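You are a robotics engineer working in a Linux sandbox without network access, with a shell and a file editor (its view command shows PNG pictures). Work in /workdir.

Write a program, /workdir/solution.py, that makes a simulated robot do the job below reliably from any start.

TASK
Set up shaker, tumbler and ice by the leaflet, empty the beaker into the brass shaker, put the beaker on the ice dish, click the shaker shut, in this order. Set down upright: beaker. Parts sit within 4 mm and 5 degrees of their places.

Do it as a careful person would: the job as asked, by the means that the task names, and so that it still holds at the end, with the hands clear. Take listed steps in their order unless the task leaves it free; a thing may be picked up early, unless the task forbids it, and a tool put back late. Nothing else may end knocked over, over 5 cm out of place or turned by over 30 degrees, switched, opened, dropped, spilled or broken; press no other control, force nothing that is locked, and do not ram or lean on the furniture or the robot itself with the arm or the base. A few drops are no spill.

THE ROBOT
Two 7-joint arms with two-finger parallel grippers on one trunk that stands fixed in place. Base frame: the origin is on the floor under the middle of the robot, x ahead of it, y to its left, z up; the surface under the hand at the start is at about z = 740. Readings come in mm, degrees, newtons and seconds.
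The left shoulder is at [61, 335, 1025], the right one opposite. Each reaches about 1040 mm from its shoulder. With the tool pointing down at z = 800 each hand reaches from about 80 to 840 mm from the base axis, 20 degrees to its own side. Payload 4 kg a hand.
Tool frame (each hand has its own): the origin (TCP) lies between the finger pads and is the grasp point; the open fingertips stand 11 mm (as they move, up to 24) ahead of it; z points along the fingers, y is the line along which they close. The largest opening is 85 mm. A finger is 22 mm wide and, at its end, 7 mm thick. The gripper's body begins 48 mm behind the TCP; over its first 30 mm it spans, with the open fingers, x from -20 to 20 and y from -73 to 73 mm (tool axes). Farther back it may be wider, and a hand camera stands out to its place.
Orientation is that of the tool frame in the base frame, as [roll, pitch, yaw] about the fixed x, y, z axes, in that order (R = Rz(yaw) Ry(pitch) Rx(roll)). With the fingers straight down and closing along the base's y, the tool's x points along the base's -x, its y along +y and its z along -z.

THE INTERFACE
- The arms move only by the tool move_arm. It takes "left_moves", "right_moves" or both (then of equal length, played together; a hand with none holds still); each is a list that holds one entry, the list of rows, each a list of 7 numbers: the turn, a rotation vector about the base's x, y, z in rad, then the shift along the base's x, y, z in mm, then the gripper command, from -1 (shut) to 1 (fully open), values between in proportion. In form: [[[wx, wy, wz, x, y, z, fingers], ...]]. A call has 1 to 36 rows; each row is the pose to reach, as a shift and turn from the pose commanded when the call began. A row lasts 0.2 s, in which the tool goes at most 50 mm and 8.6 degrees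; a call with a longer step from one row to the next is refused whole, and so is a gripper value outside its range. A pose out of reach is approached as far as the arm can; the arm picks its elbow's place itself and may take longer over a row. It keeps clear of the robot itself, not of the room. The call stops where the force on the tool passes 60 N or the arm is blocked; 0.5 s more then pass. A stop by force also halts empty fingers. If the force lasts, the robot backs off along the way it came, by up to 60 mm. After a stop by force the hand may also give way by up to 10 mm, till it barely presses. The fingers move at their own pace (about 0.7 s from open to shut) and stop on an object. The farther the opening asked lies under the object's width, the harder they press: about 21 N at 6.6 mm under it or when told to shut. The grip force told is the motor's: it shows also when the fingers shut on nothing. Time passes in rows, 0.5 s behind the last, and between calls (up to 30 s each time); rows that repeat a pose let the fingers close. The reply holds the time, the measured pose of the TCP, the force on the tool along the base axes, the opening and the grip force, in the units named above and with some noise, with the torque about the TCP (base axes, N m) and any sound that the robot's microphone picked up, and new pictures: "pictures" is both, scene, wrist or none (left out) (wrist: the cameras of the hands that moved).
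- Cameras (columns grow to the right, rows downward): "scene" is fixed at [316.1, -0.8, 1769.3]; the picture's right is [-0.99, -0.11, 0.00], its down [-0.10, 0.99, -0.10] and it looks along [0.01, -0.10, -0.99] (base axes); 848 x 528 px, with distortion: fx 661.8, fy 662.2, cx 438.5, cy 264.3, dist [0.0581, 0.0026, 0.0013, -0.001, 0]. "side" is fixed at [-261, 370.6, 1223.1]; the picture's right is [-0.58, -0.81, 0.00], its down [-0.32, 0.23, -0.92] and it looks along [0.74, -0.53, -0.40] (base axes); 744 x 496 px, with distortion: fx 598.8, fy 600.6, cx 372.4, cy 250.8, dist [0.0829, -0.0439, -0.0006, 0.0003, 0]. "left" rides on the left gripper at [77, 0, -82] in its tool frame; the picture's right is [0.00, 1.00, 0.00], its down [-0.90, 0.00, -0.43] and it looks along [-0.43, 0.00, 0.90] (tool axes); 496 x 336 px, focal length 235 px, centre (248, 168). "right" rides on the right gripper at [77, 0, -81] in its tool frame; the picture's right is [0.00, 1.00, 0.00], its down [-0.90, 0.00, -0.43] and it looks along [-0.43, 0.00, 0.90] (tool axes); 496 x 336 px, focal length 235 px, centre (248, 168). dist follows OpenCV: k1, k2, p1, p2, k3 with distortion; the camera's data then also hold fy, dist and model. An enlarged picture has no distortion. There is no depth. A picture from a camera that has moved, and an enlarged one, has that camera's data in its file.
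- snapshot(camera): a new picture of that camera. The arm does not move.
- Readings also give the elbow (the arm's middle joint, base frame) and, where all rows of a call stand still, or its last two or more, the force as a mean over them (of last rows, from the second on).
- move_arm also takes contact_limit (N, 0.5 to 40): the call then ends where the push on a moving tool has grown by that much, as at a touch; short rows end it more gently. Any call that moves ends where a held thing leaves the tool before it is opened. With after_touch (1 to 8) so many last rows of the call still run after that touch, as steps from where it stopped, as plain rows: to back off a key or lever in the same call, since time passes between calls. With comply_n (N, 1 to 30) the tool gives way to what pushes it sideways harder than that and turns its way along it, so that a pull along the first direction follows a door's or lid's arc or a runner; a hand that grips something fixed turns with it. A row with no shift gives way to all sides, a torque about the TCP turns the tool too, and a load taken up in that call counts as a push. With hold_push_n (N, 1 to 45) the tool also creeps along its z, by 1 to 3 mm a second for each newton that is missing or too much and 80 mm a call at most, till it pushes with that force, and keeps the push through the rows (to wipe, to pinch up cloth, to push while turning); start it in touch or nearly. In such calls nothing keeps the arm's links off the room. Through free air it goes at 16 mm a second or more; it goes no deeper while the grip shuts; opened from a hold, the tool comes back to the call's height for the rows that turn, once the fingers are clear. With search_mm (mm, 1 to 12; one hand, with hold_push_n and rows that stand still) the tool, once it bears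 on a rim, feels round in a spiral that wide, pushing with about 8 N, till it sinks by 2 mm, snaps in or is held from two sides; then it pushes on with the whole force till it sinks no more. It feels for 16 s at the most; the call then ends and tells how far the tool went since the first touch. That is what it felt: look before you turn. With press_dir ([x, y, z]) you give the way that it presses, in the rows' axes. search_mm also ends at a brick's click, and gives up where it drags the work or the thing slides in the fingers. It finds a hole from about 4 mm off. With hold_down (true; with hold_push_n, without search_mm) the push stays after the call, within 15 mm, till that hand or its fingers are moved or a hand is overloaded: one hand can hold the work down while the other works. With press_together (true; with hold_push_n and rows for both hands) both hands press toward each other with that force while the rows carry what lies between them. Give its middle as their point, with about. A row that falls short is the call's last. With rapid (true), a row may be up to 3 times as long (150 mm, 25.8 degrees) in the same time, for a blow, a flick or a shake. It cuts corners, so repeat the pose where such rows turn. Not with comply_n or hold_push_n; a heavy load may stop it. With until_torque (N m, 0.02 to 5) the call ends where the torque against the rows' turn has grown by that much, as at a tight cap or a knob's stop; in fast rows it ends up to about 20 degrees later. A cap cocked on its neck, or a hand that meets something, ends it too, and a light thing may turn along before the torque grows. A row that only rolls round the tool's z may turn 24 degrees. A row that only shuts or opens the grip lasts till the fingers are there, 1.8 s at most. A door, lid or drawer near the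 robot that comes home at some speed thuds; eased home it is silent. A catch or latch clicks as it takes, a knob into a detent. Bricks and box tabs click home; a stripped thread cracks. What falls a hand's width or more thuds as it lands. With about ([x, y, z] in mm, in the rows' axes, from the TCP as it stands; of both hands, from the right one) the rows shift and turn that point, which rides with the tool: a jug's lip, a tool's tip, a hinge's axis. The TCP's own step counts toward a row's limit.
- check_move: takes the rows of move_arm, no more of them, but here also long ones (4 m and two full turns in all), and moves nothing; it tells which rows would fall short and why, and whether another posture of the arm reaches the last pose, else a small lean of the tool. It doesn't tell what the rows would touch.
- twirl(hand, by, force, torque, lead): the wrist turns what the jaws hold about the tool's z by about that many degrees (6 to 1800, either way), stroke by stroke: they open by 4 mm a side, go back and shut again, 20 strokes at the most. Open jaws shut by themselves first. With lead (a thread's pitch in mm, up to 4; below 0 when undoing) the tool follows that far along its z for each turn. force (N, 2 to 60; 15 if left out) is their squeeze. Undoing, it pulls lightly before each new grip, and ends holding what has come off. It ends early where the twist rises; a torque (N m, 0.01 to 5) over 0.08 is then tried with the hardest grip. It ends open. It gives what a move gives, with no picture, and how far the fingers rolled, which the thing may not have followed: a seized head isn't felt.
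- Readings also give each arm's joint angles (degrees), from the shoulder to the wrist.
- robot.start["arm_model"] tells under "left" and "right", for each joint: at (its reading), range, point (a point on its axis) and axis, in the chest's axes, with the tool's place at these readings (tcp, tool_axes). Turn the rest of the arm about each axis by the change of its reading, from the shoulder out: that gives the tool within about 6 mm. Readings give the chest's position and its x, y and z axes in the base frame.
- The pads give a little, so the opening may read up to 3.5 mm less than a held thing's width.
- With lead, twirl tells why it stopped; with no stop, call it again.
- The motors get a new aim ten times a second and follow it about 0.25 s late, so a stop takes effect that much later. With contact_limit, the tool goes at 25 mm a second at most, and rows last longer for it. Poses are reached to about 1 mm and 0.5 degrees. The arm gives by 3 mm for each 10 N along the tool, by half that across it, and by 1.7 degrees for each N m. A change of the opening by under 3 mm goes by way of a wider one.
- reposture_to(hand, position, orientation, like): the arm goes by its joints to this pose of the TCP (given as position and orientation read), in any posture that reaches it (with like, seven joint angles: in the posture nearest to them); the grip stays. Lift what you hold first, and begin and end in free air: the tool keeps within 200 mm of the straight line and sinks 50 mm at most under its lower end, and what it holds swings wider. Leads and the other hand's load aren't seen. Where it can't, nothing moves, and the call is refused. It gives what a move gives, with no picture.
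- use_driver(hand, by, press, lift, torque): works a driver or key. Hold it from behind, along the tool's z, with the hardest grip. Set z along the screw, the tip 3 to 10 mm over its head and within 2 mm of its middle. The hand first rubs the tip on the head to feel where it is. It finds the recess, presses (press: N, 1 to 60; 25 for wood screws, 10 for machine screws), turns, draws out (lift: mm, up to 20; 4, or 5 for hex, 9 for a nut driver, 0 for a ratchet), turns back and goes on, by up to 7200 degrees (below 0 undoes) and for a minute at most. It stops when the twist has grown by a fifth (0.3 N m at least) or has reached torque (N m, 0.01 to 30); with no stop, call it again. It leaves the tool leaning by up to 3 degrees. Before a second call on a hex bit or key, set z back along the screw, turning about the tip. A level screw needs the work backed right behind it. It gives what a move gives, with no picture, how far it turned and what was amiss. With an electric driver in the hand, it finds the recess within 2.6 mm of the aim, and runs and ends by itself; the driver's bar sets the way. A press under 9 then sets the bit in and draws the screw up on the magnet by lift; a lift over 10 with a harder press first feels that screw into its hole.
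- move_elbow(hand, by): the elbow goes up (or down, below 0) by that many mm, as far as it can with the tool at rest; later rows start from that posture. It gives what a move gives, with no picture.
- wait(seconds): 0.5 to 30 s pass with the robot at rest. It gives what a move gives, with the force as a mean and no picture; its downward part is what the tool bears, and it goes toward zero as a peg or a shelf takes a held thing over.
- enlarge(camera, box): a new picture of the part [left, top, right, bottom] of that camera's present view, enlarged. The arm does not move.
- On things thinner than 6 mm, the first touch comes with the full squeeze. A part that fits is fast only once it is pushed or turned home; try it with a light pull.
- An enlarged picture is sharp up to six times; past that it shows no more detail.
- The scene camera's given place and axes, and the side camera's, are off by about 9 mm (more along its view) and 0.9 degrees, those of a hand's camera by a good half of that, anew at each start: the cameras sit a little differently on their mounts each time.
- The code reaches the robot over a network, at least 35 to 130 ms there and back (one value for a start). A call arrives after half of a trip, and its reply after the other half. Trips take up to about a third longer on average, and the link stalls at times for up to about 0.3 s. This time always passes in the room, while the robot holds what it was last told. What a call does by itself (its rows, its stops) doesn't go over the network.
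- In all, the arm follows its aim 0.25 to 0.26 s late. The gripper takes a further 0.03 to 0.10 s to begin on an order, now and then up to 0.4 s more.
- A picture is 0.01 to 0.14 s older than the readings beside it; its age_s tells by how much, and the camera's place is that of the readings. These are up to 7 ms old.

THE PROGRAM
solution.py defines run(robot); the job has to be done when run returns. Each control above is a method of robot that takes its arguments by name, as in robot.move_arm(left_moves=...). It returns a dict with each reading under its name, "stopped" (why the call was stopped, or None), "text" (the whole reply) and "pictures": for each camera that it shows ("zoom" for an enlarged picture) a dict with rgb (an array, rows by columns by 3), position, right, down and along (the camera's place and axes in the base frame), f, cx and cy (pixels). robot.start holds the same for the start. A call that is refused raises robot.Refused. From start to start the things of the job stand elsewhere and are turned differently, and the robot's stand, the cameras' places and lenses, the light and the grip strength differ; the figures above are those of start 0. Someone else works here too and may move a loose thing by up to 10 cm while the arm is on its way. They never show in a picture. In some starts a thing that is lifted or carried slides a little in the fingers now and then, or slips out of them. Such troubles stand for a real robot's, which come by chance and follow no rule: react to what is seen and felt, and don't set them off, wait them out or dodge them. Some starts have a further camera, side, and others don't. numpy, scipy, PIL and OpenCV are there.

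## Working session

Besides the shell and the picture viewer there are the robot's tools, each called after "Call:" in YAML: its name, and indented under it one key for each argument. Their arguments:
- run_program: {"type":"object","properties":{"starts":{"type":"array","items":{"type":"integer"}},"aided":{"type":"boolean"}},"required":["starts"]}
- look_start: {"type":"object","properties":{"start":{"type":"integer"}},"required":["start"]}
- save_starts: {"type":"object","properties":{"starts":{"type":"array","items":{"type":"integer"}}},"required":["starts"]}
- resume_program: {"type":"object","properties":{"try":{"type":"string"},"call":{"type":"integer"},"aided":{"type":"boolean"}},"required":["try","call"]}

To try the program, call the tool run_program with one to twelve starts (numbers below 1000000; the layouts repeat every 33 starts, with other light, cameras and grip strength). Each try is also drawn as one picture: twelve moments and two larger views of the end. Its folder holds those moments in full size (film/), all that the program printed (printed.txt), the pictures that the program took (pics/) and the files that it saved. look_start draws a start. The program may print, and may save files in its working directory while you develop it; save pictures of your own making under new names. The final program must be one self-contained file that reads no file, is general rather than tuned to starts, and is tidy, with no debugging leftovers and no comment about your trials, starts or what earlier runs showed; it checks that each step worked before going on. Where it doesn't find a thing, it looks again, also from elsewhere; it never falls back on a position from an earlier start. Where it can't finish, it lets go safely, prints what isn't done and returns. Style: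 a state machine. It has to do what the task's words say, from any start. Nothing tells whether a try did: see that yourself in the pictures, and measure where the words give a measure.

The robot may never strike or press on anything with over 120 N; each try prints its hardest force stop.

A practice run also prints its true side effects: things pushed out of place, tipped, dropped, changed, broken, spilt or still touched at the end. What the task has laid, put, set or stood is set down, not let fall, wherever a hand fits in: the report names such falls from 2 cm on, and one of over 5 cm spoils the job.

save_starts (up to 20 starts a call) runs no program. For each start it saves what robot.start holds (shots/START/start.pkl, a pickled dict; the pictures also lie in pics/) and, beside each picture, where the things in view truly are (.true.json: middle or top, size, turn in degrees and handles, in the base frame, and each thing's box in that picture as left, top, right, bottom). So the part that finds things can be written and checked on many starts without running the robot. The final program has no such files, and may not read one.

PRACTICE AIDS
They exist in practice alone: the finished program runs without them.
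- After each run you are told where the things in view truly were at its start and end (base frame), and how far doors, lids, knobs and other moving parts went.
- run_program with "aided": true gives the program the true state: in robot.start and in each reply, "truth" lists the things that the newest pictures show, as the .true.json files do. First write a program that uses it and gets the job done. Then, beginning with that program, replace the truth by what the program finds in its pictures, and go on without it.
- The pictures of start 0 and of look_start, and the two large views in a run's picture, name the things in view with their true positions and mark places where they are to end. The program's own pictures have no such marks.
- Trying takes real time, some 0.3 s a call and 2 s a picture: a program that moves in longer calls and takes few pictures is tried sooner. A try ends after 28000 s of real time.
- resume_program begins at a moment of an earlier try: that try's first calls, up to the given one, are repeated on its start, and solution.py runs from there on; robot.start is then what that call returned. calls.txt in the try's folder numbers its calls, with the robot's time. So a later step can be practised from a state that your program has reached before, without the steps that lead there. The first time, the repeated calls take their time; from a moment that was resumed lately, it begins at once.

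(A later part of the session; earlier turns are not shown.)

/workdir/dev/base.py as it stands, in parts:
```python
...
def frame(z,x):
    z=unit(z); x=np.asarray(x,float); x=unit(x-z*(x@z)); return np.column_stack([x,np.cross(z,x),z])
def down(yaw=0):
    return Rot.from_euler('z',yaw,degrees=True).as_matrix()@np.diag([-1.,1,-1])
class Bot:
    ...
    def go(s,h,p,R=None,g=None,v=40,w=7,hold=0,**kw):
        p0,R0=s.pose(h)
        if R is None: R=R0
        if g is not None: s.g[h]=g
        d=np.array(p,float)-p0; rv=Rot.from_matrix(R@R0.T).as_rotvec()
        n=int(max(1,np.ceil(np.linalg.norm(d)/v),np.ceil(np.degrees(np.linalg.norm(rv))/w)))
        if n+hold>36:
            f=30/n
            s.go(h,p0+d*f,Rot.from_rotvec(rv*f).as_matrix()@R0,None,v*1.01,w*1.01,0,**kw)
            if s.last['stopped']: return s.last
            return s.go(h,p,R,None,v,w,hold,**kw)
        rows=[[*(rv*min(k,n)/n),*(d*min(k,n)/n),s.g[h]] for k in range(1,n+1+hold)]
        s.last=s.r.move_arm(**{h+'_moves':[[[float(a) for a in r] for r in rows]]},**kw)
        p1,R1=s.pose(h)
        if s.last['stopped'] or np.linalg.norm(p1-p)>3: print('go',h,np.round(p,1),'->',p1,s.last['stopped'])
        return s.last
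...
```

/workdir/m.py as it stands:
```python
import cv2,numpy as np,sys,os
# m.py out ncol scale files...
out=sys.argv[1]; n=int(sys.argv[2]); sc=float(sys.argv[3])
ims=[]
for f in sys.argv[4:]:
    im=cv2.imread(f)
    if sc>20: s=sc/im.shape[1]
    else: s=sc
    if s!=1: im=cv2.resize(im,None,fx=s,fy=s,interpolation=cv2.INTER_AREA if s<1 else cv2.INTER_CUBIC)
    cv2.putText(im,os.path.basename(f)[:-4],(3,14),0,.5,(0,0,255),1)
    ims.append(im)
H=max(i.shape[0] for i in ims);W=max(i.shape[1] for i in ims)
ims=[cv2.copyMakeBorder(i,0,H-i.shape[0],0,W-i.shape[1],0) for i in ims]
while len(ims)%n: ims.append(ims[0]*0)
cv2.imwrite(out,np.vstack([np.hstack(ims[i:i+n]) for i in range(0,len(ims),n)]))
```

Call:
run_program:
  starts: [31]

```text
start 31: the program crashed; ended at 32 s after 38 calls; force stops 0; side effects: none; picture: runs/004_start31/film.png
truly, at the start (base frame, mm): brass shaker middle [410.0, 186.0, 809.0], turned -177.0 degrees; low tumbler middle [446.0, -191.0, 786.0], turned -36.0 degrees; big ice cube middle [305.0, 270.0, 772.0], turned -3.0 degrees; big ice cube middle [305.0, 208.0, 772.0], turned 4.0 degrees; big ice cube middle [305.0, 146.0, 772.0], turned -1.0 degrees; beaker middle [415.0, 360.0, 796.0], turned -12.0 degrees; ice dish middle [305.0, 208.0, 754.0], turned -90.0 degrees; strainer insert middle [346.0, -387.0, 754.0], turned 91.0 degrees; domed shaker lid middle [233.0, -56.0, 775.0], turned 156.0 degrees; shaker cap middle [459.0, -304.0, 762.0], turned 89.0 degrees; slate stand middle [368.0, -20.0, 760.0], turned -90.0 degrees; shaker board middle [368.0, -20.0, 745.0], turned -90.0 degrees
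truly, at the end (base frame, mm): brass shaker middle [410.0, 186.0, 809.0], turned -177.0 degrees; low tumbler middle [446.0, -191.0, 786.0], turned -36.0 degrees; big ice cube middle [305.0, 270.0, 772.0], turned -3.0 degrees; big ice cube middle [305.0, 208.0, 772.0], turned 4.0 degrees; big ice cube middle [305.0, 146.0, 772.0], turned -1.0 degrees; beaker middle [415.0, 360.0, 796.0], turned -12.0 degrees; ice dish middle [305.0, 208.0, 754.0], turned -90.0 degrees; strainer insert middle [346.0, -387.0, 754.0], turned 91.0 degrees; domed shaker lid middle [233.0, -56.0, 775.0], turned 156.0 degrees; shaker cap middle [459.0, -304.0, 762.0], turned 89.0 degrees; slate stand middle [368.0, -20.0, 760.0], turned -90.0 degrees; shaker board middle [368.0, -20.0, 745.0], turned -90.0 degrees; leaflet middle [718.0, 10.0, 873.0], turned -94.0 degrees
go right [ 290.6 -387.   960. ] -> [ 322.5 -384.1  960. ] None
go right [ 290.6 -387.   939.9] -> [ 323.  -384.1  960.1] None
go right [ 403.6 -304.   960. ] -> [ 337.7 -371.2  961.5] None
go right [ 403.6 -304.   947.9] -> [ 345.5 -364.   961.6] None
go right [ 233.  -124.3  976.2] -> [282.8 -78.5 968.5] None
go right [ 233.  -124.3  976.2] -> [280.1 -79.1 968.6] None
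Traceback (most recent call last):
  File "solution.py", line 67, in run
    look([368,-20,760],80,0,60,280)
    ~~~~^^^^^^^^^^^^^^^^^^^^^^^^^^^
  File "solution.py", line 60, in look
    b.zoom(h,[u[0]-w*1.476,u[1]-w,u[0]+w*1.476,u[1]+w])
    ~~~~~~^^^^^^^^^^^^^^^^^^^^^^^^^^^^^^^^^^^^^^^^^^^^^
  File "solution.py", line 34, in zoom
    return s.r.enlarge(camera=c,box=[int(b) for b in box])
           ~~~~~~~~~~~^^^^^^^^^^^^^^^^^^^^^^^^^^^^^^^^^^^^
Refused: -19 is not a number from 0 to 336
```

```bash
cd /workdir; ls runs/004_start31/pics/*.png | tr '\n' ' '; python3 - <<'E'
import cv2,numpy as np
ims=[cv2.imread(f'runs/004_start31/pics/{i:03d}_zoom.png') for i in range(3,11)]
a=np.vstack([np.hstack(ims[:4]),np.hstack(ims[4:])])[::-1,::-1]
cv2.imwrite('v/a.png',a)
E
python3 m.py v/b.png 3 496 $(ls runs/004_start31/pics/0[1-3]*zoom.png | tail -6)
```

```text
runs/004_start31/pics/000_left.png runs/004_start31/pics/000_right.png runs/004_start31/pics/000_scene.png runs/004_start31/pics/000_side.png runs/004_start31/pics/002_right.png runs/004_start31/pics/003_zoom.png runs/004_start31/pics/004_zoom.png runs/004_start31/pics/005_zoom.png runs/004_start31/pics/006_zoom.png runs/004_start31/pics/007_zoom.png runs/004_start31/pics/008_zoom.png runs/004_start31/pics/009_zoom.png runs/004_start31/pics/010_zoom.png runs/004_start31/pics/014_right.png runs/004_start31/pics/015_zoom.png runs/004_start31/pics/018_right.png runs/004_start31/pics/020_zoom.png runs/004_start31/pics/023_right.png runs/004_start31/pics/024_zoom.png runs/004_start31/pics/028_right.png runs/004_start31/pics/029_zoom.png runs/004_start31/pics/032_right.png runs/004_start31/pics/034_zoom.png runs/004_start31/pics/037_right.png runs/004_start31/pics/038_zoom.png runs/004_start31/pics/042_right.png 
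```

View /workdir/v/a.png

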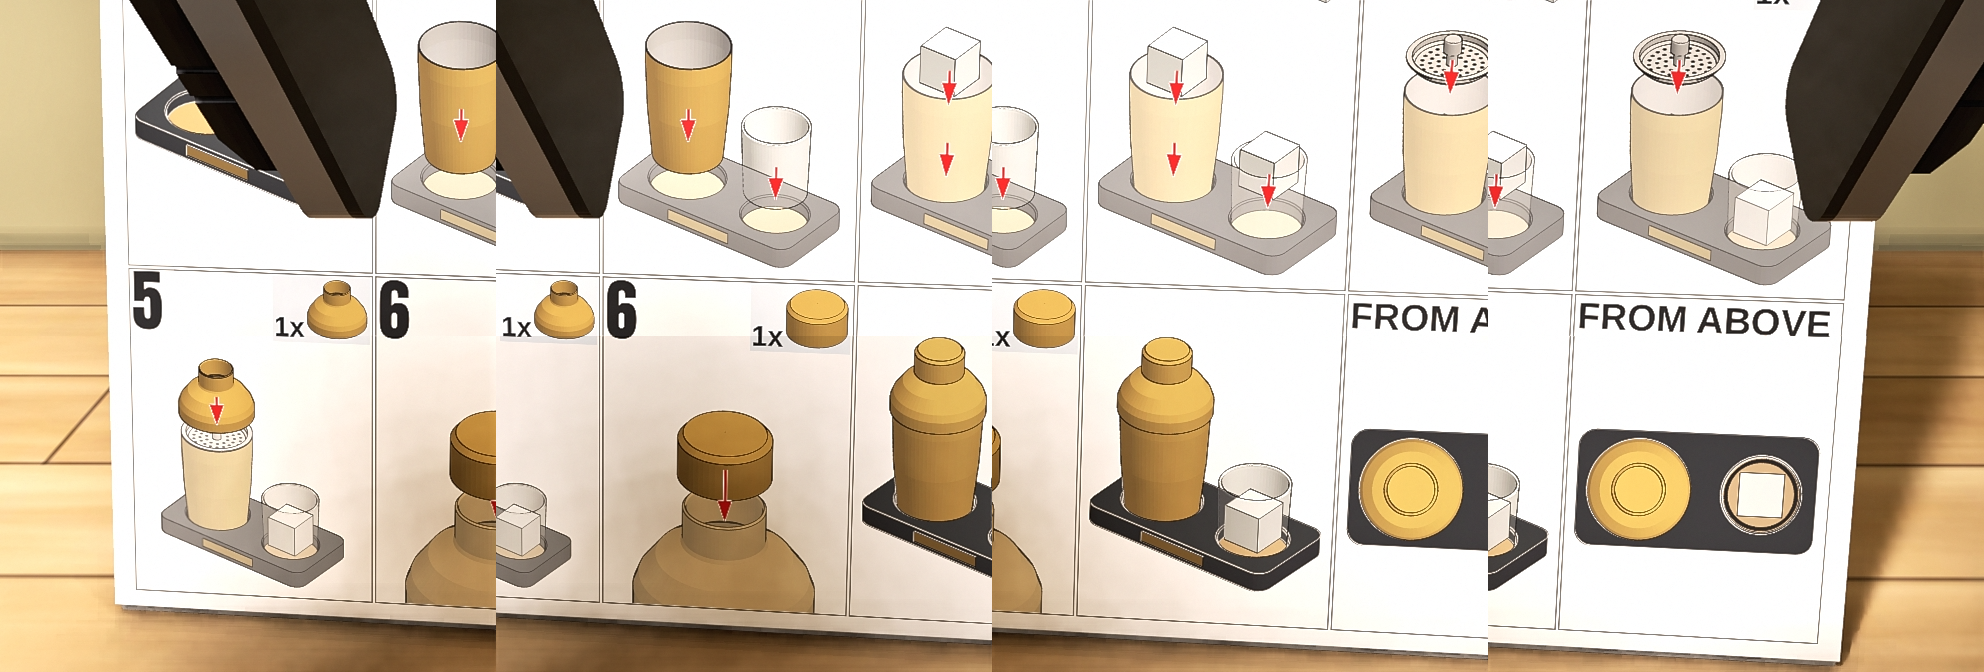

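View /workdir/v/b.png

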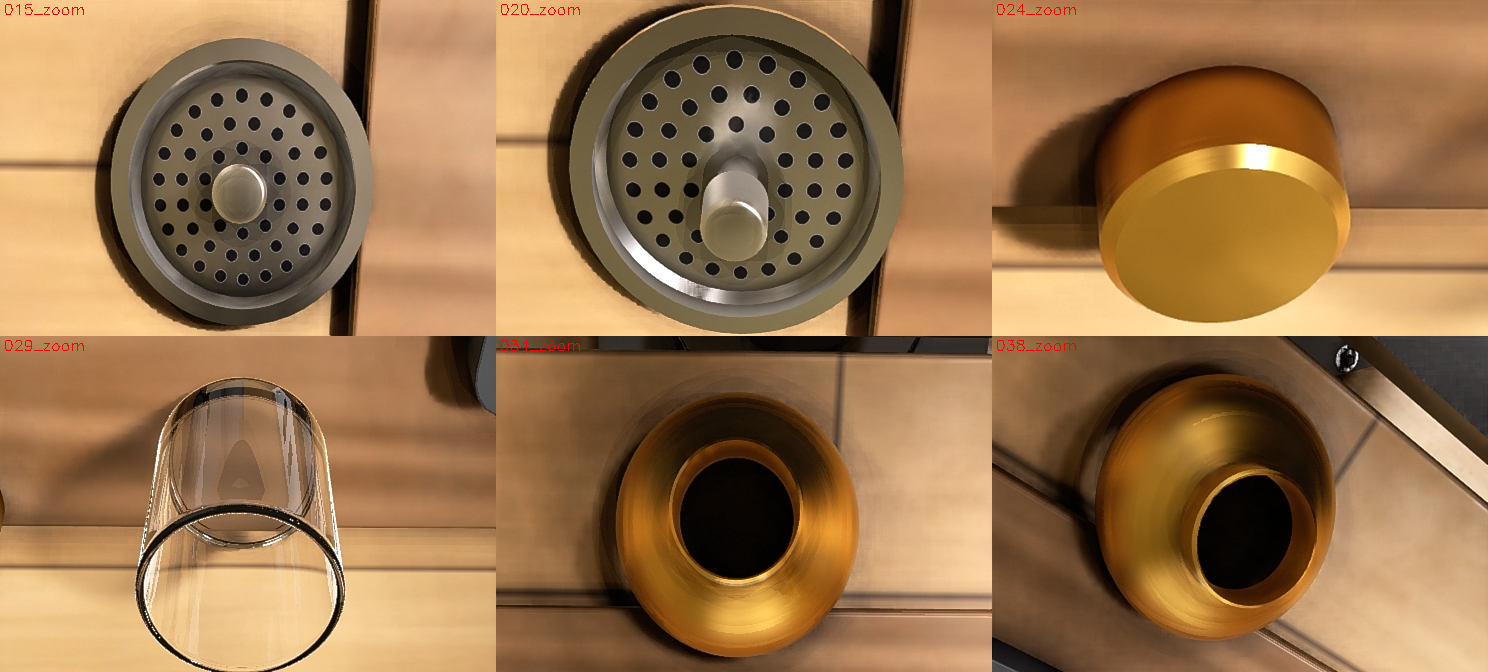

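```bash
cd /workdir; python3 - <<'E'
import pickle,numpy as np
for s in list(range(0,33,3))+[31]:
    d=pickle.load(open(f'shots/{s}/start.pkl','rb'))
    print(s,d['left_position'],d['left_orientation'][2],d['left_joint angles'],'|',d['right_position'],d['right_orientation'][2],d['right_joint angles'])
for s in range(33):
    d=pickle.load(open(f'shots/{s}/start.pkl','rb'))
    P=d['pictures']
    print(s,P['scene']['position'],P['scene']['along'].round(2),P['scene']['rgb'].shape[:2],P['scene']['f'],'side' in P,P['left']['f'],P['right']['f'],P['left']['rgb'].shape[:2],'dist' in P['left'],d['chest position'][2], (P['left']['position']-d['left_position']).round(0), P['left']['along'].round(2))
E
```

```text
0 [345.3, 148.8, 1163.7] 180.0 [9.9, 4.4, -24.6, 80.8, 1.9, 95.2, 145.7] | [438.1, -138.5, 1119.9] 180.0 [6.1, 17.5, -29.8, 74.4, 8.6, 90.3, 145.2]
3 [393.1, 238.7, 1159.8] -180.0 [-43.6, 17.8, -81.3, 79.6, 17.8, 97.3, 145.0] | [452.3, -83.7, 1120.1] 180.0 [20.1, 22.0, -19.4, 66.7, 7.2, 92.4, 142.1]
6 [325.4, 188.7, 1211.5] 180.0 [36.0, -0.9, 8.0, 77.0, 0.1, 103.9, 152.1] | [370.9, -61.6, 1152.5] -180.0 [33.7, 13.8, -9.6, 71.2, 2.3, 95.2, 137.1]
9 [320.1, 197.7, 1210.5] -180.0 [93.0, -6.6, 58.0, 79.5, 5.8, 104.0, 146.2] | [451.4, -86.6, 1120.1] 180.0 [22.3, 21.3, -15.1, 67.3, 5.4, 92.1, 143.8]
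12 [349.8, 138.4, 1207.5] 180.0 [34.0, 5.7, 0.8, 70.8, -0.1, 103.5, 146.8] | [432.0, -157.3, 1120.0] -180.0 [0.4, 16.0, -33.9, 76.9, 8.9, 89.7, 146.7]
15 [371.2, 271.7, 1183.4] -180.0 [119.5, -26.9, 69.7, 82.1, 26.2, 106.1, 135.8] | [367.6, -79.8, 1181.4] -180.0 [38.9, 11.9, 0.0, 68.2, 0.0, 99.9, 141.1]
18 [367.6, 276.1, 1203.5] -180.0 [8.9, 0.7, -0.8, 76.8, 0.0, 102.4, 170.3] | [370.4, -65.2, 1208.8] -180.0 [38.8, 14.6, -2.1, 59.5, 0.6, 105.9, 139.3]
21 [320.2, 197.2, 1192.9] 180.0 [28.6, -2.3, 1.7, 81.8, 0.1, 100.5, 153.1] | [373.0, -50.8, 1197.6] 180.0 [39.1, 15.9, -3.8, 59.9, 1.1, 104.2, 137.5]
24 [367.2, 277.2, 1199.8] 180.0 [-58.4, 19.9, -98.0, 76.3, 20.5, 105.5, 145.5] | [358.5, -114.2, 1202.6] 180.0 [31.9, 8.6, -4.7, 68.3, 0.7, 103.1, 143.6]
27 [325.8, 188.3, 1189.7] -180.0 [28.2, -1.2, 0.3, 81.3, 0.0, 99.8, 152.2] | [455.8, -60.5, 1120.2] 180.0 [26.1, 23.8, -13.8, 63.3, 5.5, 93.4, 141.6]
30 [362.6, 283.3, 1192.7] 180.0 [114.8, -25.8, 67.4, 81.6, 24.9, 107.2, 138.2] | [363.5, -96.3, 1140.8] 180.0 [37.7, 9.4, 0.5, 78.7, -0.1, 91.9, 142.7]
31 [398.2, 495.6, 1119.9] -180.0 [0.2, 8.7, 32.0, 84.4, -4.6, 88.1, -148.3] | [370.4, 65.6, 1171.6] -180.0 [52.3, 28.4, 1.3, 45.8, -0.7, 105.8, 128.7]
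0 [ 3.1610e+02 -8.0000e-01  1.7693e+03] [ 0.01 -0.1  -0.99] (528, 848) 661.8 True 234.8 234.8 (336, 496) False 1024.9 [-77.  -1.  80.] [ 0.43  0.   -0.9 ]
1 [ 485.9 -184.2 1888.8] [ 0.01  0.12 -0.99] (528, 848) 476.1 True 234.8 234.8 (336, 496) False 1024.9 [-77.  -1.  80.] [ 0.43  0.   -0.9 ]
2 [  47.3  107.6 1807.5] [ 0.28 -0.1  -0.95] (528, 848) 624.9 True 234.8 234.8 (336, 496) False 1024.8 [-78.  -0.  80.] [ 0.43 -0.   -0.9 ]
3 [ 639.5 -255.2 2137.1] [-0.13  0.18 -0.97] (528, 848) 655.3 True 234.8 234.8 (336, 496) False 1024.8 [-76.   0.  80.] [ 0.43 -0.   -0.9 ]
4 [ 369.8  280.6 1743.7] [ 0.16 -0.27 -0.95] (528, 848) 532.9 True 234.8 234.8 (336, 496) False 1024.6 [-76.   1.  80.] [ 0.43 -0.   -0.9 ]
5 [ 523.1 -110.1 1900.3] [-0.09  0.08 -0.99] (528, 848) 495.1 True 234.8 234.8 (336, 496) False 1024.8 [-78.  -1.  80.] [ 0.43 -0.   -0.9 ]
6 [ 556.8 -119.6 1864.7] [-0.08  0.1  -0.99] (528, 848) 471.4 True 234.8 234.8 (336, 496) False 1024.8 [-78.   0.  80.] [ 0.43 -0.   -0.9 ]
7 [ 309.1   92.8 1789.6] [ 0.15 -0.03 -0.99] (528, 848) 480.8 True 234.8 234.8 (336, 496) False 1024.9 [-76.  -1.  81.] [ 0.43 -0.   -0.9 ]
8 [ 518.2 -121.4 2207. ] [-0.12  0.11 -0.99] (528, 848) 595.8 True 234.8 234.8 (336, 496) False 1024.7 [-76.  -0.  80.] [ 0.43  0.   -0.9 ]
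9 [ 169.   -57.6 1819.8] [ 0.23  0.06 -0.97] (528, 848) 703.9 True 234.8 234.8 (336, 496) False 1024.7 [-77.   1.  80.] [ 0.43  0.   -0.9 ]
10 [ 574.9  -18.2 1871.4] [-0.12 -0.04 -0.99] (528, 848) 543.1 True 234.8 234.8 (336, 496) False 1024.8 [-76.  -0.  80.] [ 0.43 -0.   -0.9 ]
11 [  77.   105.9 2117.7] [ 0.31 -0.04 -0.95] (528, 848) 703.9 True 234.8 234.8 (336, 496) False 1024.8 [-78.  -1.  80.] [ 0.43  0.   -0.9 ]
12 [ 574.2 -196.9 1859.6] [-0.22  0.08 -0.97] (528, 848) 532.4 True 234.8 234.8 (336, 496) False 1024.8 [-76.   0.  80.] [ 0.43  0.   -0.9 ]
13 [ 566.4   37.9 1841.7] [-0.21 -0.04 -0.98] (528, 848) 702.4 True 234.8 234.8 (336, 496) False 1024.8 [-77.   1.  80.] [ 0.43 -0.   -0.9 ]
14 [ 780.4 -165.9 2124.5] [-0.27  0.14 -0.95] (528, 848) 703.9 True 234.8 234.8 (336, 496) False 1024.8 [-77.   0.  80.] [ 0.43  0.   -0.9 ]
15 [ 295.9  -77.1 1826.9] [ 0.18  0.09 -0.98] (528, 848) 694.2 True 234.8 234.8 (336, 496) False 1024.7 [-78.   1.  80.] [ 0.43 -0.   -0.9 ]
16 [ 258.3  -10.5 1791.9] [ 0.28 -0.08 -0.96] (528, 848) 578.4 True 234.8 234.8 (336, 496) False 1024.7 [-78.   1.  80.] [ 0.43  0.   -0.9 ]
17 [ 548.3 -313.7 1833.4] [-0.06  0.21 -0.98] (528, 848) 442.0 True 234.8 234.8 (336, 496) False 1024.7 [-79.  -0.  80.] [ 0.43 -0.   -0.9 ]
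18 [ 142.2  193.4 1776.1] [ 0.25 -0.17 -0.95] (528, 848) 612.4 True 234.8 234.8 (336, 496) False 1024.8 [-76.  -1.  80.] [ 0.43  0.   -0.9 ]
19 [ 162.   107.6 1809.5] [ 0.25 -0.15 -0.96] (528, 848) 593.0 True 234.8 234.8 (336, 496) False 1024.8 [-78.  -0.  80.] [ 0.43  0.   -0.9 ]
20 [ 543.9 -176.4 1905.7] [-0.05  0.08 -1.  ] (528, 848) 451.5 True 234.8 234.8 (336, 496) False 1024.8 [-76.   1.  80.] [ 0.43  0.   -0.9 ]
21 [ 287.6 -389.  1791.6] [ 0.21  0.29 -0.93] (528, 848) 703.9 True 234.8 234.8 (336, 496) False 1024.9 [-76.   0.  81.] [ 0.43  0.   -0.9 ]
22 [ 575.   297.2 1862.2] [-0.14 -0.22 -0.96] (528, 848) 636.3 True 234.8 234.8 (336, 496) False 1024.8 [-77.   1.  80.] [ 0.43  0.   -0.9 ]
23 [  80.9   20.1 1745.5] [ 0.33 -0.08 -0.94] (528, 848) 568.9 True 234.8 234.8 (336, 496) False 1024.6 [-78.   0.  80.] [ 0.43  0.   -0.9 ]
24 [ 492.4  111.9 1866.3] [-0.05 -0.11 -0.99] (528, 848) 703.9 True 234.8 234.8 (336, 496) False 1024.9 [-76.   0.  80.] [ 0.43 -0.   -0.9 ]
25 [ 477.4  -88.8 1841.6] [-0.03  0.09 -1.  ] (528, 848) 374.3 True 234.8 234.8 (336, 496) False 1024.7 [-77.  -1.  80.] [ 0.43  0.   -0.9 ]
26 [ 464.9  -63.1 2210.5] [-0.08  0.11 -0.99] (528, 848) 663.5 True 234.8 234.8 (336, 496) False 1024.8 [-78.  -0.  80.] [ 0.43  0.   -0.9 ]
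27 [ 511.8    9.1 1868.8] [-0.04  0.01 -1.  ] (528, 848) 628.9 True 234.8 234.8 (336, 496) False 1024.8 [-77.  -1.  80.] [ 0.43  0.   -0.9 ]
28 [  28.2  -68.3 2114.2] [ 0.33 -0.01 -0.95] (528, 848) 703.9 True 234.8 234.8 (336, 496) False 1024.9 [-76.   1.  80.] [ 0.43  0.   -0.9 ]
29 [ 222.8   13.8 1819.2] [ 0.18 -0.06 -0.98] (528, 848) 532.7 True 234.8 234.8 (336, 496) False 1024.8 [-78.   0.  80.] [ 0.43  0.   -0.9 ]
30 [ 712.8  -49.3 1863.5] [-0.18  0.09 -0.98] (528, 848) 476.0 True 234.8 234.8 (336, 496) False 1024.9 [-78.   1.  80.] [ 0.43  0.   -0.9 ]
31 [ 637.6  105.6 1852.9] [-0.28 -0.07 -0.96] (528, 848) 680.1 True 234.8 234.8 (336, 496) False 1024.7 [-77.   1.  80.] [ 0.43 -0.   -0.9 ]
32 [ 529.4   31.6 1839.6] [-0.07 -0.1  -0.99] (528, 848) 493.2 True 234.8 234.8 (336, 496) False 1024.6 [-77.  -0.  81.] [ 0.43  0.   -0.9 ]
```

```bash
cd /workdir; cat > dev/x2.py <<'E'
def hand(head,tilt=0,flip=False):
    h=np.array([np.cos(np.radians(head)),np.sin(np.radians(head)),0]); t=np.radians(tilt)
    R=frame(h*np.sin(t)+np.array([0,0,-np.cos(t)]),-h*np.cos(t)+np.array([0,0,-np.sin(t)*-1]))
    return R@np.diag([-1,-1,1.]) if flip else R
def run(robot):
    b=Bot(robot)
    def st(h,tag): print(tag,b.last['clock'],b.last[h+'_position'],b.last[h+'_orientation'],b.last[h+'_joint angles'],b.last[h+'_elbow'],b.last.get(h+" joints allow a turn about the tool's z of"))
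    t=time.time()
    b.go('right',[250,-560,1100],down()); st('right','park')
    b.go('left',[250,560,1100],down(),pictures='scene'); st('left','park')
    for h,sg in(('right',-1),('left',1)):
        b.go(h,[420,sg*100,1080],down()); st(h,'mid')
        r=robot.check_move(**{h+'_moves':[[[0,0,1.5,0,0,0,1],[0,0,3.0,0,0,0,1],[0,0,3,700,0,0,1]]]}); print({k:v for k,v in r.items() if k!='pictures'})
        r=robot.check_move(**{h+'_moves':[[[0,0,-1.5,0,0,0,1],[0,0,-3.0,0,0,0,1]]]}); print(r['text'])
        for hd in (60,120,180,240,300,360,300,240,180):
            b.go(h,[420,sg*100,1080],hand(-sg*hd*-1*-1)); st(h,hd)
        for p in ([250,sg*100,1000],[230,sg*350,1000],[600,sg*350,1080],[420,sg*100,1080],[420,-sg*100,1080],[420,sg*100,1080]):
            b.go(h,p); st(h,'p')
        t1=time.time()
        b.last=robot.reposture_to(hand=h,position=[250,sg*560,1100],orientation=[180,0,0]); print(b.last['text'][:50],time.time()-t1); st(h,'rep')
    print(time.time()-t)
E
cat dev/base.py dev/x2.py > solution.py
```

```text
(no output)
```

Call:
run_program:
  starts: [21]

```text
start 21: the program ran to its end; ended at 94 s after 40 calls; force stops 0; side effects: none; picture: runs/005_start21/film.png
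truly, at the start (base frame, mm): brass shaker middle [608.0, 28.0, 804.0], turned -164.0 degrees; low tumbler middle [593.0, -162.0, 782.0], turned -23.0 degrees; big ice cube middle [405.0, 220.0, 772.0], turned -3.0 degrees; big ice cube middle [405.0, 158.0, 772.0], turned 4.0 degrees; big ice cube middle [405.0, 96.0, 772.0], turned -1.0 degrees; beaker middle [492.0, 226.0, 806.0], turned -11.0 degrees; ice dish middle [405.0, 158.0, 754.0], turned -90.0 degrees; strainer insert middle [554.0, -416.0, 760.0], turned 174.0 degrees; domed shaker lid middle [333.0, -199.0, 775.0], turned 138.0 degrees; shaker cap middle [354.0, -74.0, 759.0], turned -165.0 degrees; slate stand middle [468.0, -70.0, 760.0], turned -90.0 degrees
truly, at the end (base frame, mm): brass shaker middle [608.0, 28.0, 804.0], turned -164.0 degrees; low tumbler middle [593.0, -162.0, 782.0], turned -23.0 degrees; big ice cube middle [405.0, 220.0, 772.0], turned -3.0 degrees; big ice cube middle [405.0, 158.0, 772.0], turned 4.0 degrees; big ice cube middle [405.0, 96.0, 772.0], turned -1.0 degrees; beaker middle [492.0, 226.0, 806.0], turned -11.0 degrees; ice dish middle [405.0, 158.0, 754.0], turned -90.0 degrees; strainer insert middle [554.0, -416.0, 760.0], turned 174.0 degrees; domed shaker lid middle [333.0, -199.0, 775.0], turned 138.0 degrees; shaker cap middle [354.0, -74.0, 759.0], turned -165.0 degrees
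ches the last pose from here)'}
left hand would fall short: row 2 (row 2: joint 6, 7 at its end (1 is at the shoulder); short by 2.0 mm and 86.0 degrees; another posture of the arm reaches the last pose)
60 57.8 [420.9, 100.0, 1080.2] [-179.8, 0.3, 119.8] [163.0, -39.6, 89.1, 83.0, 39.7, 95.6, 171.0] [313.0, 393.6, 1356.0] [20.0, -360.0]
120 59.4 [419.0, 99.9, 1079.3] [179.8, 0.3, 95.3] [171.1, -60.3, 62.0, 83.3, 60.1, 117.3, 175.2] [419.8, 375.6, 1239.6] [0.0, -360.0]
180 60.2 [418.8, 98.7, 1079.7] [179.8, 0.3, 94.9] [171.3, -60.3, 62.0, 83.3, 60.1, 117.3, 175.5] [417.3, 375.6, 1239.1] [0.0, -360.0]
240 61.0 [417.9, 99.5, 1078.6] [179.8, 0.3, 94.9] [171.1, -60.3, 61.9, 83.6, 60.0, 117.2, 175.3] [418.4, 379.9, 1237.4] [0.0, -360.0]
300 65.8 [420.7, 99.3, 1080.1] [179.8, 0.1, -120.0] [164.9, -30.7, 103.8, 82.6, 29.7, 89.6, 60.7] [263.8, 372.0, 1391.0] [140.0, -250.0]
360 68.2 [419.8, 100.5, 1079.3] [-179.9, 0.2, 179.7] [163.2, -41.1, 86.8, 83.4, 41.5, 96.9, 109.1] [322.6, 396.4, 1347.2] [80.0, -310.0]
300 70.6 [419.4, 100.0, 1081.0] [179.9, -0.2, -119.9] [164.4, -30.5, 103.5, 82.7, 29.3, 89.5, 60.8] [265.4, 372.2, 1389.4] [140.0, -250.0]
240 73.0 [420.9, 99.2, 1079.7] [-179.8, 0.1, -60.2] [169.0, -24.7, 116.7, 82.8, 22.2, 85.9, 8.5] [229.6, 347.6, 1408.3] [200.0, -190.0]
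180 75.4 [418.9, 101.1, 1080.5] [-180.0, -0.1, 0.3] [168.4, -24.1, 116.9, 83.2, 21.5, 85.6, -51.4] [224.5, 348.8, 1412.5] [260.0, -130.0]
p 77.0 [250.4, 100.1, 999.2] [-179.9, -0.3, 0.1] [150.6, -2.8, 100.2, 115.4, 3.4, 64.1, -52.0] [80.7, 329.0, 1443.5] [300.0, -120.0]
p 79.5 [230.4, 348.9, 1000.8] [179.9, -0.1, 0.1] [133.6, 20.5, 159.4, 129.3, -7.7, 70.1, 29.6] [-31.1, 207.6, 1418.5] [150.0, -180.0]
p 82.9 [598.4, 352.2, 1079.0] [180.0, -0.1, 0.1] [157.5, -35.4, 142.1, 57.6, 20.9, 92.8, -8.9] [287.5, 406.5, 1368.6] [210.0, -170.0]
p 85.9 [422.9, 99.9, 1080.6] [180.0, -0.1, 0.1] [168.9, -24.9, 116.7, 82.4, 22.2, 86.1, -51.5] [231.3, 349.0, 1409.2] [260.0, -130.0]
go left [ 420 -100 1080] -> [ 422.6   40.5 1082.8] None
p 87.5 [422.6, 40.5, 1082.8] [179.8, -0.2, 0.2] [175.4, -41.7, 93.7, 75.6, 42.3, 98.0, -73.2] [334.3, 338.1, 1342.6] [250.0, -100.0]
p 88.6 [419.7, 101.1, 1079.2] [179.7, -0.3, 0.2] [162.7, -39.8, 88.3, 83.7, 40.2, 95.5, -70.1] [314.9, 396.6, 1353.5] [260.0, -130.0]
clock: 94.5
left_position: [250.2, 559.9, 1099.6]
 4.4731972217559814
rep 94.5 [250.2, 559.9, 1099.6] [180.0, -0.2, -0.2] [47.0, -24.6, 68.7, 100.1, 22.8, 89.2, 19.7] [-48.0, 460.6, 1408.5] None
78.11221361160278
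```

```bash
cd /workdir; head -28 runs/005_start21/printed.txt | cut -c1-420; python3 m.py v/a.png 2 744 runs/005_start21/pics/002_scene.png runs/005_start21/film/05*.png
```

```text
park 3.8 [249.6, -559.9, 1099.3] [179.8, 0.0, -179.9] [65.3, -44.1, 58.4, 99.9, 37.4, 103.7, 174.4] [-53.1, -597.3, 1330.4] [360.0, -10.0]
park 7.4 [251.1, 560.2, 1101.4] [-180.0, 0.0, -179.9] [64.8, -43.0, 59.1, 99.5, 36.9, 103.0, 175.4] [-53.4, 588.5, 1336.0] [10.0, -360.0]
mid 11.0 [420.4, -99.8, 1080.2] [-179.8, -0.2, 180.0] [165.6, -29.1, 107.0, 82.6, 27.7, 88.7, 122.7] [257.6, -367.3, 1395.0] [310.0, -80.0]
{'stopped': None, 'text': 'right hand would fall short: row 2, 3 (row 2: joint 6, 7 at its end (1 is at the shoulder); short by 2.0 mm and 87.0 degrees; no clear posture reaches the last pose from here)', 'right hand would fall short': 'row 2, 3 (row 2: joint 6, 7 at its end (1 is at the shoulder); short by 2.0 mm and 87.0 degrees; no clear posture reaches the last pose from here)'}
every row is in reach
60 13.6 [419.7, -100.3, 1080.5] [179.5, 0.4, -120.1] [162.8, -40.5, 87.6, 83.2, 40.4, 96.3, 169.7] [318.9, -399.7, 1346.0] [360.0, -20.0]
120 15.2 [419.0, -100.2, 1078.7] [-179.6, 0.4, -94.7] [171.1, -60.5, 61.5, 83.8, 60.4, 117.5, 175.4] [421.4, -377.1, 1237.3] [360.0, 0.0]
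180 16.0 [418.1, -100.5, 1078.3] [-179.6, 0.4, -94.8] [171.0, -60.5, 61.5, 84.0, 60.3, 117.3, 175.2] [420.0, -375.9, 1238.8] [360.0, 0.0]
go right [ 420 -100 1080] -> [ 416.8  -99.9 1078.3] None
240 16.8 [416.8, -99.9, 1078.3] [-179.6, 0.4, -94.2] [171.2, -60.5, 61.4, 84.1, 60.3, 117.4, 175.5] [421.2, -375.5, 1236.9] [360.0, 0.0]
300 21.6 [420.1, -99.5, 1079.2] [179.8, 0.1, 120.0] [164.2, -30.8, 102.8, 83.3, 30.2, 89.2, 60.1] [266.6, -374.2, 1390.0] [250.0, -140.0]
360 24.0 [420.4, -100.6, 1079.6] [-179.7, -0.3, 180.0] [163.8, -41.2, 87.3, 82.7, 41.4, 97.6, 109.0] [324.6, -395.6, 1344.0] [310.0, -80.0]
300 26.4 [420.1, -99.5, 1080.1] [-179.9, 0.2, 119.7] [164.8, -30.4, 104.0, 82.8, 29.5, 89.4, 60.5] [261.6, -370.3, 1389.8] [250.0, -140.0]
240 28.8 [419.8, -100.6, 1079.7] [179.8, 0.1, 60.0] [168.7, -24.5, 116.7, 83.0, 22.0, 85.9, 8.6] [231.3, -347.4, 1410.1] [190.0, -200.0]
180 31.2 [420.2, -100.0, 1080.2] [180.0, 0.0, 0.1] [168.8, -24.4, 117.1, 82.8, 21.6, 85.8, -51.1] [226.1, -349.8, 1410.5] [130.0, -260.0]
p 32.8 [250.9, -100.7, 1000.0] [179.9, -0.2, 0.2] [150.0, -2.4, 100.2, 115.2, 2.9, 64.3, -50.9] [74.9, -323.3, 1444.5] [120.0, -290.0]
go right [ 230 -350 1000] -> [ 228.3 -347.2  999.4] None
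p 35.4 [228.3, -347.2, 999.4] [-179.9, 0.0, 0.2] [134.2, 20.6, 159.7, 129.7, -7.6, 70.0, 29.5] [-33.7, -208.3, 1419.6] [180.0, -150.0]
go right [ 600 -350 1080] -> [ 601.2 -352.4 1081.4] None
p 38.7 [601.2, -352.4, 1081.4] [180.0, 0.0, 0.2] [156.8, -36.5, 139.1, 56.2, 23.0, 94.2, -9.6] [292.6, -412.1, 1366.5] [170.0, -210.0]
p 41.7 [420.6, -100.4, 1077.8] [180.0, 0.1, 0.2] [168.8, -24.6, 117.1, 83.1, 21.8, 85.5, -51.0] [229.3, -349.5, 1412.6] [130.0, -260.0]
go right [ 420  100 1080] -> [ 420.2  -39.8 1079.8] None
p 43.0 [420.2, -39.8, 1079.8] [-179.8, -0.1, 0.2] [175.4, -43.9, 90.4, 76.2, 44.7, 99.4, -75.3] [350.3, -341.3, 1332.2] [100.0, -250.0]
p 44.8 [419.1, -98.5, 1080.2] [-179.9, -0.1, 0.2] [163.8, -42.2, 85.5, 83.1, 42.6, 98.0, -72.3] [328.5, -399.8, 1341.0] [130.0, -260.0]
clock: 50.8
left_position: [251.2, 560.0, 1101.5]
 3.730123281478882
rep 50.8 [249.9, -559.3, 1100.3] [-180.0, -0.4, 0.1] [46.6, -24.7, 68.2, 100.1, 22.8, 89.3, 19.6] [-51.3, -460.8, 1409.9] None
```

View /workdir/v/a.png

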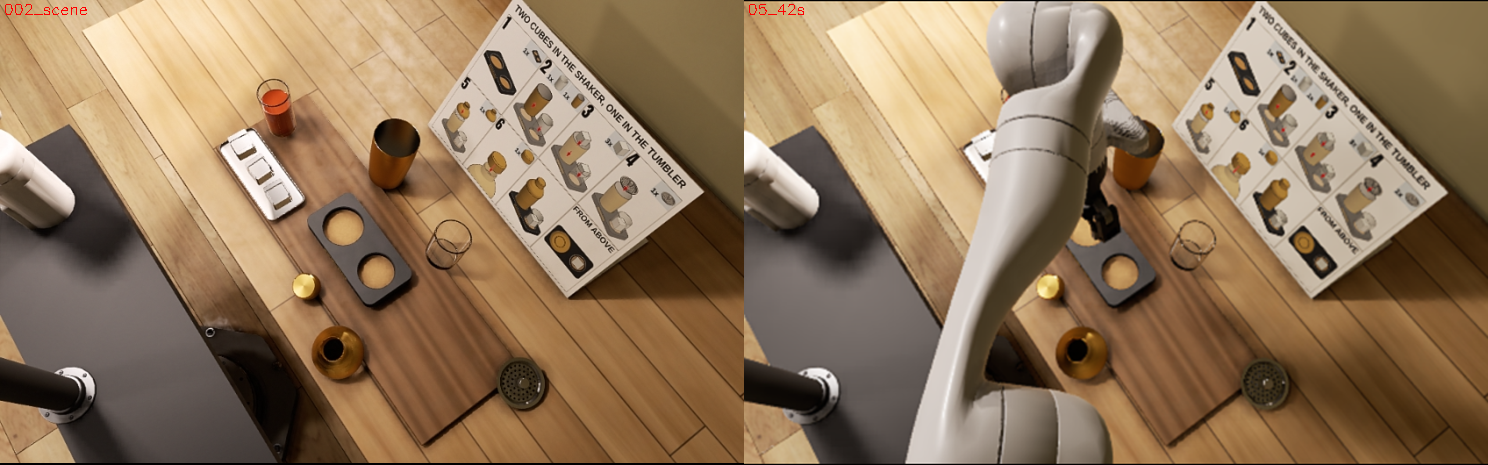

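```bash
cd /workdir; df -h . | tail -1; mkdir -p src; cat > src/00_head.py <<'E'
"""Sets up a cocktail shaker by its leaflet, fills it from the beaker and clicks it shut.

Lengths are in mm, angles in degrees, forces in N; places are in the robot's base frame.
"""
import cv2
import numpy as np
from scipy import ndimage
from scipy.spatial.transform import Rotation

UP = np.array([0.0, 0.0, 1.0])
HANDS = ("left", "right")


class Trouble(Exception):
    """A step did not work out."""


# ---------------------------------------------------------------- geometry

def unit(v):
    v = np.asarray(v, float)
    return v / np.maximum(np.linalg.norm(v, axis=-1, keepdims=True), 1e-12)


def level(azimuth):
    """The level unit vector at this azimuth."""
    a = np.radians(azimuth)
    return np.array([np.cos(a), np.sin(a), 0.0])


def azimuth_of(v):
    return float(np.degrees(np.arctan2(v[1], v[0])))


def angle_between(a, b):
    return float(np.degrees(np.arccos(np.clip(unit(a) @ unit(b), -1, 1))))


def wrap(angle, period=360.0):
    return (angle + period / 2) % period - period / 2


def turn(axis, angle):
    return Rotation.from_rotvec(unit(axis) * np.radians(angle)).as_matrix()


def rotvec(R):
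    return Rotation.from_matrix(R).as_rotvec()


def swing(a, b):
    """The least turn that takes direction a to direction b."""
    axis = np.cross(a, b)
    if np.linalg.norm(axis) < 1e-9:
        return np.eye(3) if np.dot(a, b) > 0 else turn(np.cross(a, [0.3, 0.5, 0.8]), 180)
    return turn(axis, angle_between(a, b))


class Pose:
    """A place p and an orientation R."""

    def __init__(self, p=(0, 0, 0), R=None):
        self.p = np.array(p, float)
        self.R = np.eye(3) if R is None else np.array(R, float)

    def __matmul__(self, other):
        return Pose(self.p + self.R @ other.p, self.R @ other.R)

    def __call__(self, points):
        return np.asarray(points, float) @ self.R.T + self.p

    def local(self, points):
        return (np.asarray(points, float) - self.p) @ self.R

    def inverse(self):
        return Pose(-self.R.T @ self.p, self.R.T)

    def shifted(self, by):
        return Pose(self.p + by, self.R)

    def at_height(self, z):
        return Pose([self.p[0], self.p[1], z], self.R)

    def turned(self, R, about):
        return Pose(about + R @ (self.p - about), R @ self.R)

    def towards(self, other, part):
        step = Rotation.from_rotvec(part * rotvec(other.R @ self.R.T)).as_matrix()
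        return Pose(self.p + part * (other.p - self.p), step @ self.R)

    def gap(self, other):
        """Distance and angle to the other pose."""
        angle = np.degrees(np.linalg.norm(rotvec(other.R @ self.R.T)))
        return float(np.linalg.norm(other.p - self.p)), float(angle)

    @property
    def axis(self):
        return self.R[:, 2]

    @property
    def tilt(self):
        return angle_between(self.axis, UP)

    @property
    def yaw(self):
        return azimuth_of(self.R[:, 0])


def tool_axes(heading, lean=0.0):
    """Fingers down with the camera on the heading's side; lean swings them out that way."""
    h, t = level(heading), np.radians(lean)
    x, z = h * np.cos(t) + UP * np.sin(t), h * np.sin(t) - UP * np.cos(t)
    return np.column_stack([x, np.cross(z, x), z])


E
cat > src/10_arm.py <<'E'
# ---------------------------------------------------------------- the arms

class Kinematics:
    """One arm's joints, worked out for many postures at once."""

    EASY = np.array([0.0, 15.0, 0.0, 85.0, 0.0, 80.0, 0.0])

    def __init__(self, model, chest):
        self.at = np.array(model["at"], float)
        self.low, self.high = np.array(model["range"], float).T
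        self.points = np.array(model["point"], float) + chest
        self.axes = unit(model["axis"])
        self.tcp = np.array(model["tcp"], float) + chest
        self.tool = np.array(model["tool_axes"], float).T
        self.cross = np.array([np.cross(np.eye(3), a) for a in self.axes])
        self.shoulder = self.points[1]

    def forward(self, q):
        """Tool places, tool axes, joint points and joint axes."""
        d = np.radians(q - self.at)
        R, t = np.tile(np.eye(3), (len(q), 1, 1)), np.zeros((len(q), 3))
        points, axes = [], []
        for i, K in enumerate(self.cross):
            points.append(R @ self.points[i] + t)
            axes.append(R @ self.axes[i])
            s, c = np.sin(d[:, i, None, None]), np.cos(d[:, i, None, None])
            R = R @ (np.eye(3) + s * K + (1 - c) * (K @ K))
            t = points[-1] - R @ self.points[i]
        return R @ self.tcp + t, R @ self.tool, np.stack(points, 1), np.stack(axes, 1)

    def solve(self, q, p, R, rounds):
        """Postures near q for the tool poses (p, R), and by how much they miss."""
        middle, half = (self.high + self.low) / 2, (self.high - self.low) / 2
        for k in range(rounds + 1):
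            tcp, tool, points, axes = self.forward(q)
            twist = Rotation.from_matrix(R @ tool.transpose(0, 2, 1)).as_rotvec()
            error = np.hstack([(p - tcp) / 300, twist])
            if k == rounds:
                return q, 300 * np.linalg.norm(error, axis=1)
            lever = np.cross(axes, tcp[:, None] - points) / 300
            J = np.concatenate([lever, axes], 2).transpose(0, 2, 1)
            Jt = J.transpose(0, 2, 1)
            pull = -0.4 * ((q - middle) / half) ** 5
            pull[:, :3] += np.cross(axes[:, :3], points[:, 3:4] - points[:, :3])[:, :, 2] / 3000
            rest = error - (J @ pull[:, :, None])[:, :, 0]
            step = pull + (Jt @ np.linalg.solve(J @ Jt + 4e-4 * np.eye(6), rest[:, :, None]))[:, :, 0]
            step /= np.maximum(1, np.abs(step).max(1, keepdims=True) / 0.35)
            q = np.clip(q + np.degrees(step), self.low, self.high)

    def margin(self, q, miss):
        """Degrees left to the nearest joint's end; below zero where the pose is missed."""
        room = np.minimum(q - self.low, self.high - q)
        room[:, 3] = np.minimum(q[:, 3] - 14, 2 * (self.high[3] - q[:, 3]))
        return np.where(miss < 6, room.min(1), -miss)

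    def follow(self, q, paths):
        """Runs along equally long lists of poses; gives last postures and least margins."""
        q = np.broadcast_to(q, (len(paths), 7)).astype(float)
        least = np.full(len(paths), np.inf)
        p0, R0 = self.forward(q)[:2]
        for k in range(len(paths[0])):
            p1, R1 = np.array([a[k].p for a in paths]), np.array([a[k].R for a in paths])
            twist = Rotation.from_matrix(R1 @ R0.transpose(0, 2, 1)).as_rotvec()
            far = max(np.linalg.norm(p1 - p0, axis=1).max() / 80, np.linalg.norm(twist, axis=1).max() / 0.3)
            steps = int(far) + 1
            for part in np.arange(1, steps + 1) / steps:
                R = Rotation.from_rotvec(part * twist).as_matrix() @ R0
                q, miss = self.solve(q, p0 + part * (p1 - p0), R, 4)
                least = np.minimum(least, self.margin(q, miss))
            p0, R0 = p1, R1
        return q, least

    def easy_postures(self, poses):
        """For each pose the posture with the elbow up and the joints unwound, and its margin."""
        p, R = np.array([a.p for a in poses]), np.array([a.R for a in poses])
        q = np.tile(self.EASY, (len(poses), 1))
        out = p - 310 * R[:, :, 2] - self.shoulder
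        q[:, 0] = np.clip(np.degrees(np.arctan2(out[:, 1], out[:, 0])), -110, 110) * self.axes[0, 2]
        q, miss = self.solve(q, p, R, 30)
        return q, self.margin(q, miss)


class Arm:
    """Moves one arm through poses given in the base frame."""

    FULL_OPENING = 85.0

    def __init__(self, link, side):
        self.link, self.side = link, side
        self.sign = 1 if side == "left" else -1
        start = link.robot.start
        self.kinematics = Kinematics(start["arm_model"][side], np.array(start["chest position"], float))
        self.aim = self.pose
        self.opening = self.FULL_OPENING

    def read(self, name):
        return np.array(self.link.reply[f"{self.side}_{name}"], float)

    @property
    def pose(self):
        R = Rotation.from_euler("xyz", self.read("orientation"), degrees=True).as_matrix()
        return Pose(self.read("position"), R)

    @property
    def joints(self):
        return self.read("joint angles")

    @property
    def width(self):
        return float(self.read("grip_width"))

    @property
    def force(self):
        return self.read("wrist_force")

    def outward(self, point):
        """The azimuth at which the point lies from the shoulder."""
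        return azimuth_of(point - self.kinematics.shoulder)

    def play(self, poses, **options):
        """One call with a row for each pose; tells why it stopped, if it did."""
        fingers = float(np.clip(2 * self.opening / self.FULL_OPENING - 1, -1, 1))
        rows = [[*map(float, rotvec(a.R @ self.aim.R.T)), *map(float, a.p - self.aim.p), fingers] for a in poses]
        stopped = self.link.call("move_arm", **{f"{self.side}_moves": [rows]}, **options)["stopped"]
        distance, angle = self.pose.gap(poses[-1])
        led_off = any(name in options for name in ("hold_push_n", "comply_n"))
        self.aim = self.pose if stopped or led_off or distance > 8 or angle > 4 else poses[-1]
        return stopped

    def move(self, *way, speed=220.0, spin=40.0, gently=False, rest=0, **options):
        """Goes along straight lines through the poses; gently, it eases in and out."""
        corners = [self.aim, *way]
        gaps = np.array([a.gap(b) for a, b in zip(corners, corners[1:])])
        times = np.concatenate([[0], np.cumsum(np.maximum(gaps[:, 0] / speed, gaps[:, 1] / spin) + 1e-6)])
        count = int(np.ceil(times[-1] / 0.2)) + (3 if gently else 0)
        pace = np.ones(count)
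        if gently:
            pace = np.minimum(1, np.minimum(np.arange(1, count + 1), np.arange(count, 0, -1)) / 4)
        poses = []
        for t in times[-1] * np.cumsum(pace) / pace.sum():
            k = min(np.searchsorted(times, t), len(way)) - 1
            poses.append(corners[k].towards(corners[k + 1], min(1, (t - times[k]) / (times[k + 1] - times[k]))))
        poses += [way[-1]] * rest
        for first in range(0, len(poses), 36):
            part = poses[first:first + 36]
            stopped = self.play(part, **options)
            if stopped:
                return stopped
            if self.aim is not part[-1] and not {"hold_push_n", "comply_n"} & set(options):
                return "out of reach"
        return None

    def set_fingers(self, opening):
        self.opening = opening
        self.play([self.aim])

    def reposture(self, pose, like):
        angles = Rotation.from_matrix(pose.R).as_euler("xyz", degrees=True)
        try:
            self.link.call("reposture_to", hand=self.side, position=pose.p.tolist(),
                           orientation=angles.tolist(), like=[float(a) for a in like])
        except self.link.robot.Refused:
            return False
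        self.aim = self.pose
        return self.pose.gap(pose)[0] < 10


class Link:
    """Calls the robot and keeps its newest readings."""

    def __init__(self, robot):
        self.robot, self.reply = robot, robot.start

    def call(self, name, **arguments):
        self.reply = getattr(self.robot, name)(**arguments)
        return self.reply


E
cat > dev/t_kin.py <<'E'
import pickle,time,sys
exec(open('src/00_head.py').read()+open('src/10_arm.py').read())
class R: start=pickle.load(open('shots/21/start.pkl','rb'))
L=Link(R)
np.set_printoptions(precision=1,suppress=True,linewidth=150)
for side,q,p in(('right',[168.7,-24.5,116.7,83.0,22.0,85.9,8.6],[419.8,-100.6,1079.7,179.8,0.1,60.0]),('left',[47.0,-24.6,68.7,100.1,22.8,89.2,19.7],[250.2,559.9,1099.6,180,0,0])):
    a=Arm(L,side); k=a.kinematics
    t,Rr,P,_=k.forward(np.array([q])); print(t,p,Rotation.from_matrix(Rr[0]).as_euler('xyz',degrees=True),P[0,3])
    sg=a.sign
    poses=[Pose([420,100*sg,1080],tool_axes(h*sg)) for h in(0,60,120,-60,-120,-170)]+[Pose([250,560*sg,1100],tool_axes(45*sg)),Pose([748,45*sg,810],tool_axes(-25*sg,15)),Pose([450,300*sg,830],tool_axes(-90*sg,60)),Pose([230,350*sg,790],tool_axes(0,0))]
    t0=time.time(); q,m=k.easy_postures(poses); print(np.c_[q,m],time.time()-t0)
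E
python3 dev/t_kin.py
```

```text
/dev/vda        252G  1.6G   80G   2% /
[[ 419.7 -100.7 1079.7]] [419.8, -100.6, 1079.7, 179.8, 0.1, 60.0] [179.8   0.2  60.1] [ 228.8 -348.7 1410.1]
[[  35.9   15.8    4.8   81.5   -1.3   82.7  -31.1   34.3]
 [  43.5   15.9   15.2   81.8   -4.2   82.8  -88.3   34.2]
 [  67.3   19.5   50.3   82.7  -15.    84.8 -137.2   32.2]
 [  30.4   16.    -2.7   81.3    0.8   82.7   26.9   34.3]
 [  23.2   16.6  -12.7   81.1    3.6   82.8   84.1   34.2]
 [   6.8   19.7  -37.    80.4   11.8   83.8  126.5   33.2]
 [ -51.1   -1.9   -0.4   98.4   -0.    83.4    5.7   33.6]
 [  22.5   62.     1.2   49.2   -2.2   53.9    4.    35.2]
 [ -59.2   64.9  -44.8  103.2  -15.8   53.   127.5   47.5]
 [  -8.3   19.4   -1.4  145.     4.7    5.5    2.3 -121.6]] 0.029868125915527344
[[ 250.5  560.2 1099.6]] [250.2, 559.9, 1099.6, 180, 0, 0] [-180.    -0.2   -0.2] [ -49.   460.8 1409.9]
[[  35.9   15.8    4.8   81.5   -1.3   82.7  -31.1   34.3]
 [  43.5   15.9   15.2   81.8   -4.2   82.8  -88.3   34.2]
 [  67.3   19.6   50.4   82.6  -15.    84.8 -137.2   32.2]
 [  30.5   16.    -2.7   81.3    0.8   82.7   26.9   34.3]
 [  23.2   16.6  -12.7   81.     3.6   82.8   84.1   34.2]
 [   6.9   19.7  -37.    80.4   11.8   83.8  126.4   33.2]
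 [ -51.    -1.9   -0.3   98.5   -0.    83.4    5.7   33.6]
 [  22.5   62.     1.2   49.2   -2.2   53.9    4.    35.2]
 [ -59.2   64.9  -44.8  103.2  -15.8   53.   127.5   47.5]
 [  -8.2   19.4   -1.4  145.     4.7    5.6    2.2 -121.4]] 0.03019404411315918
```

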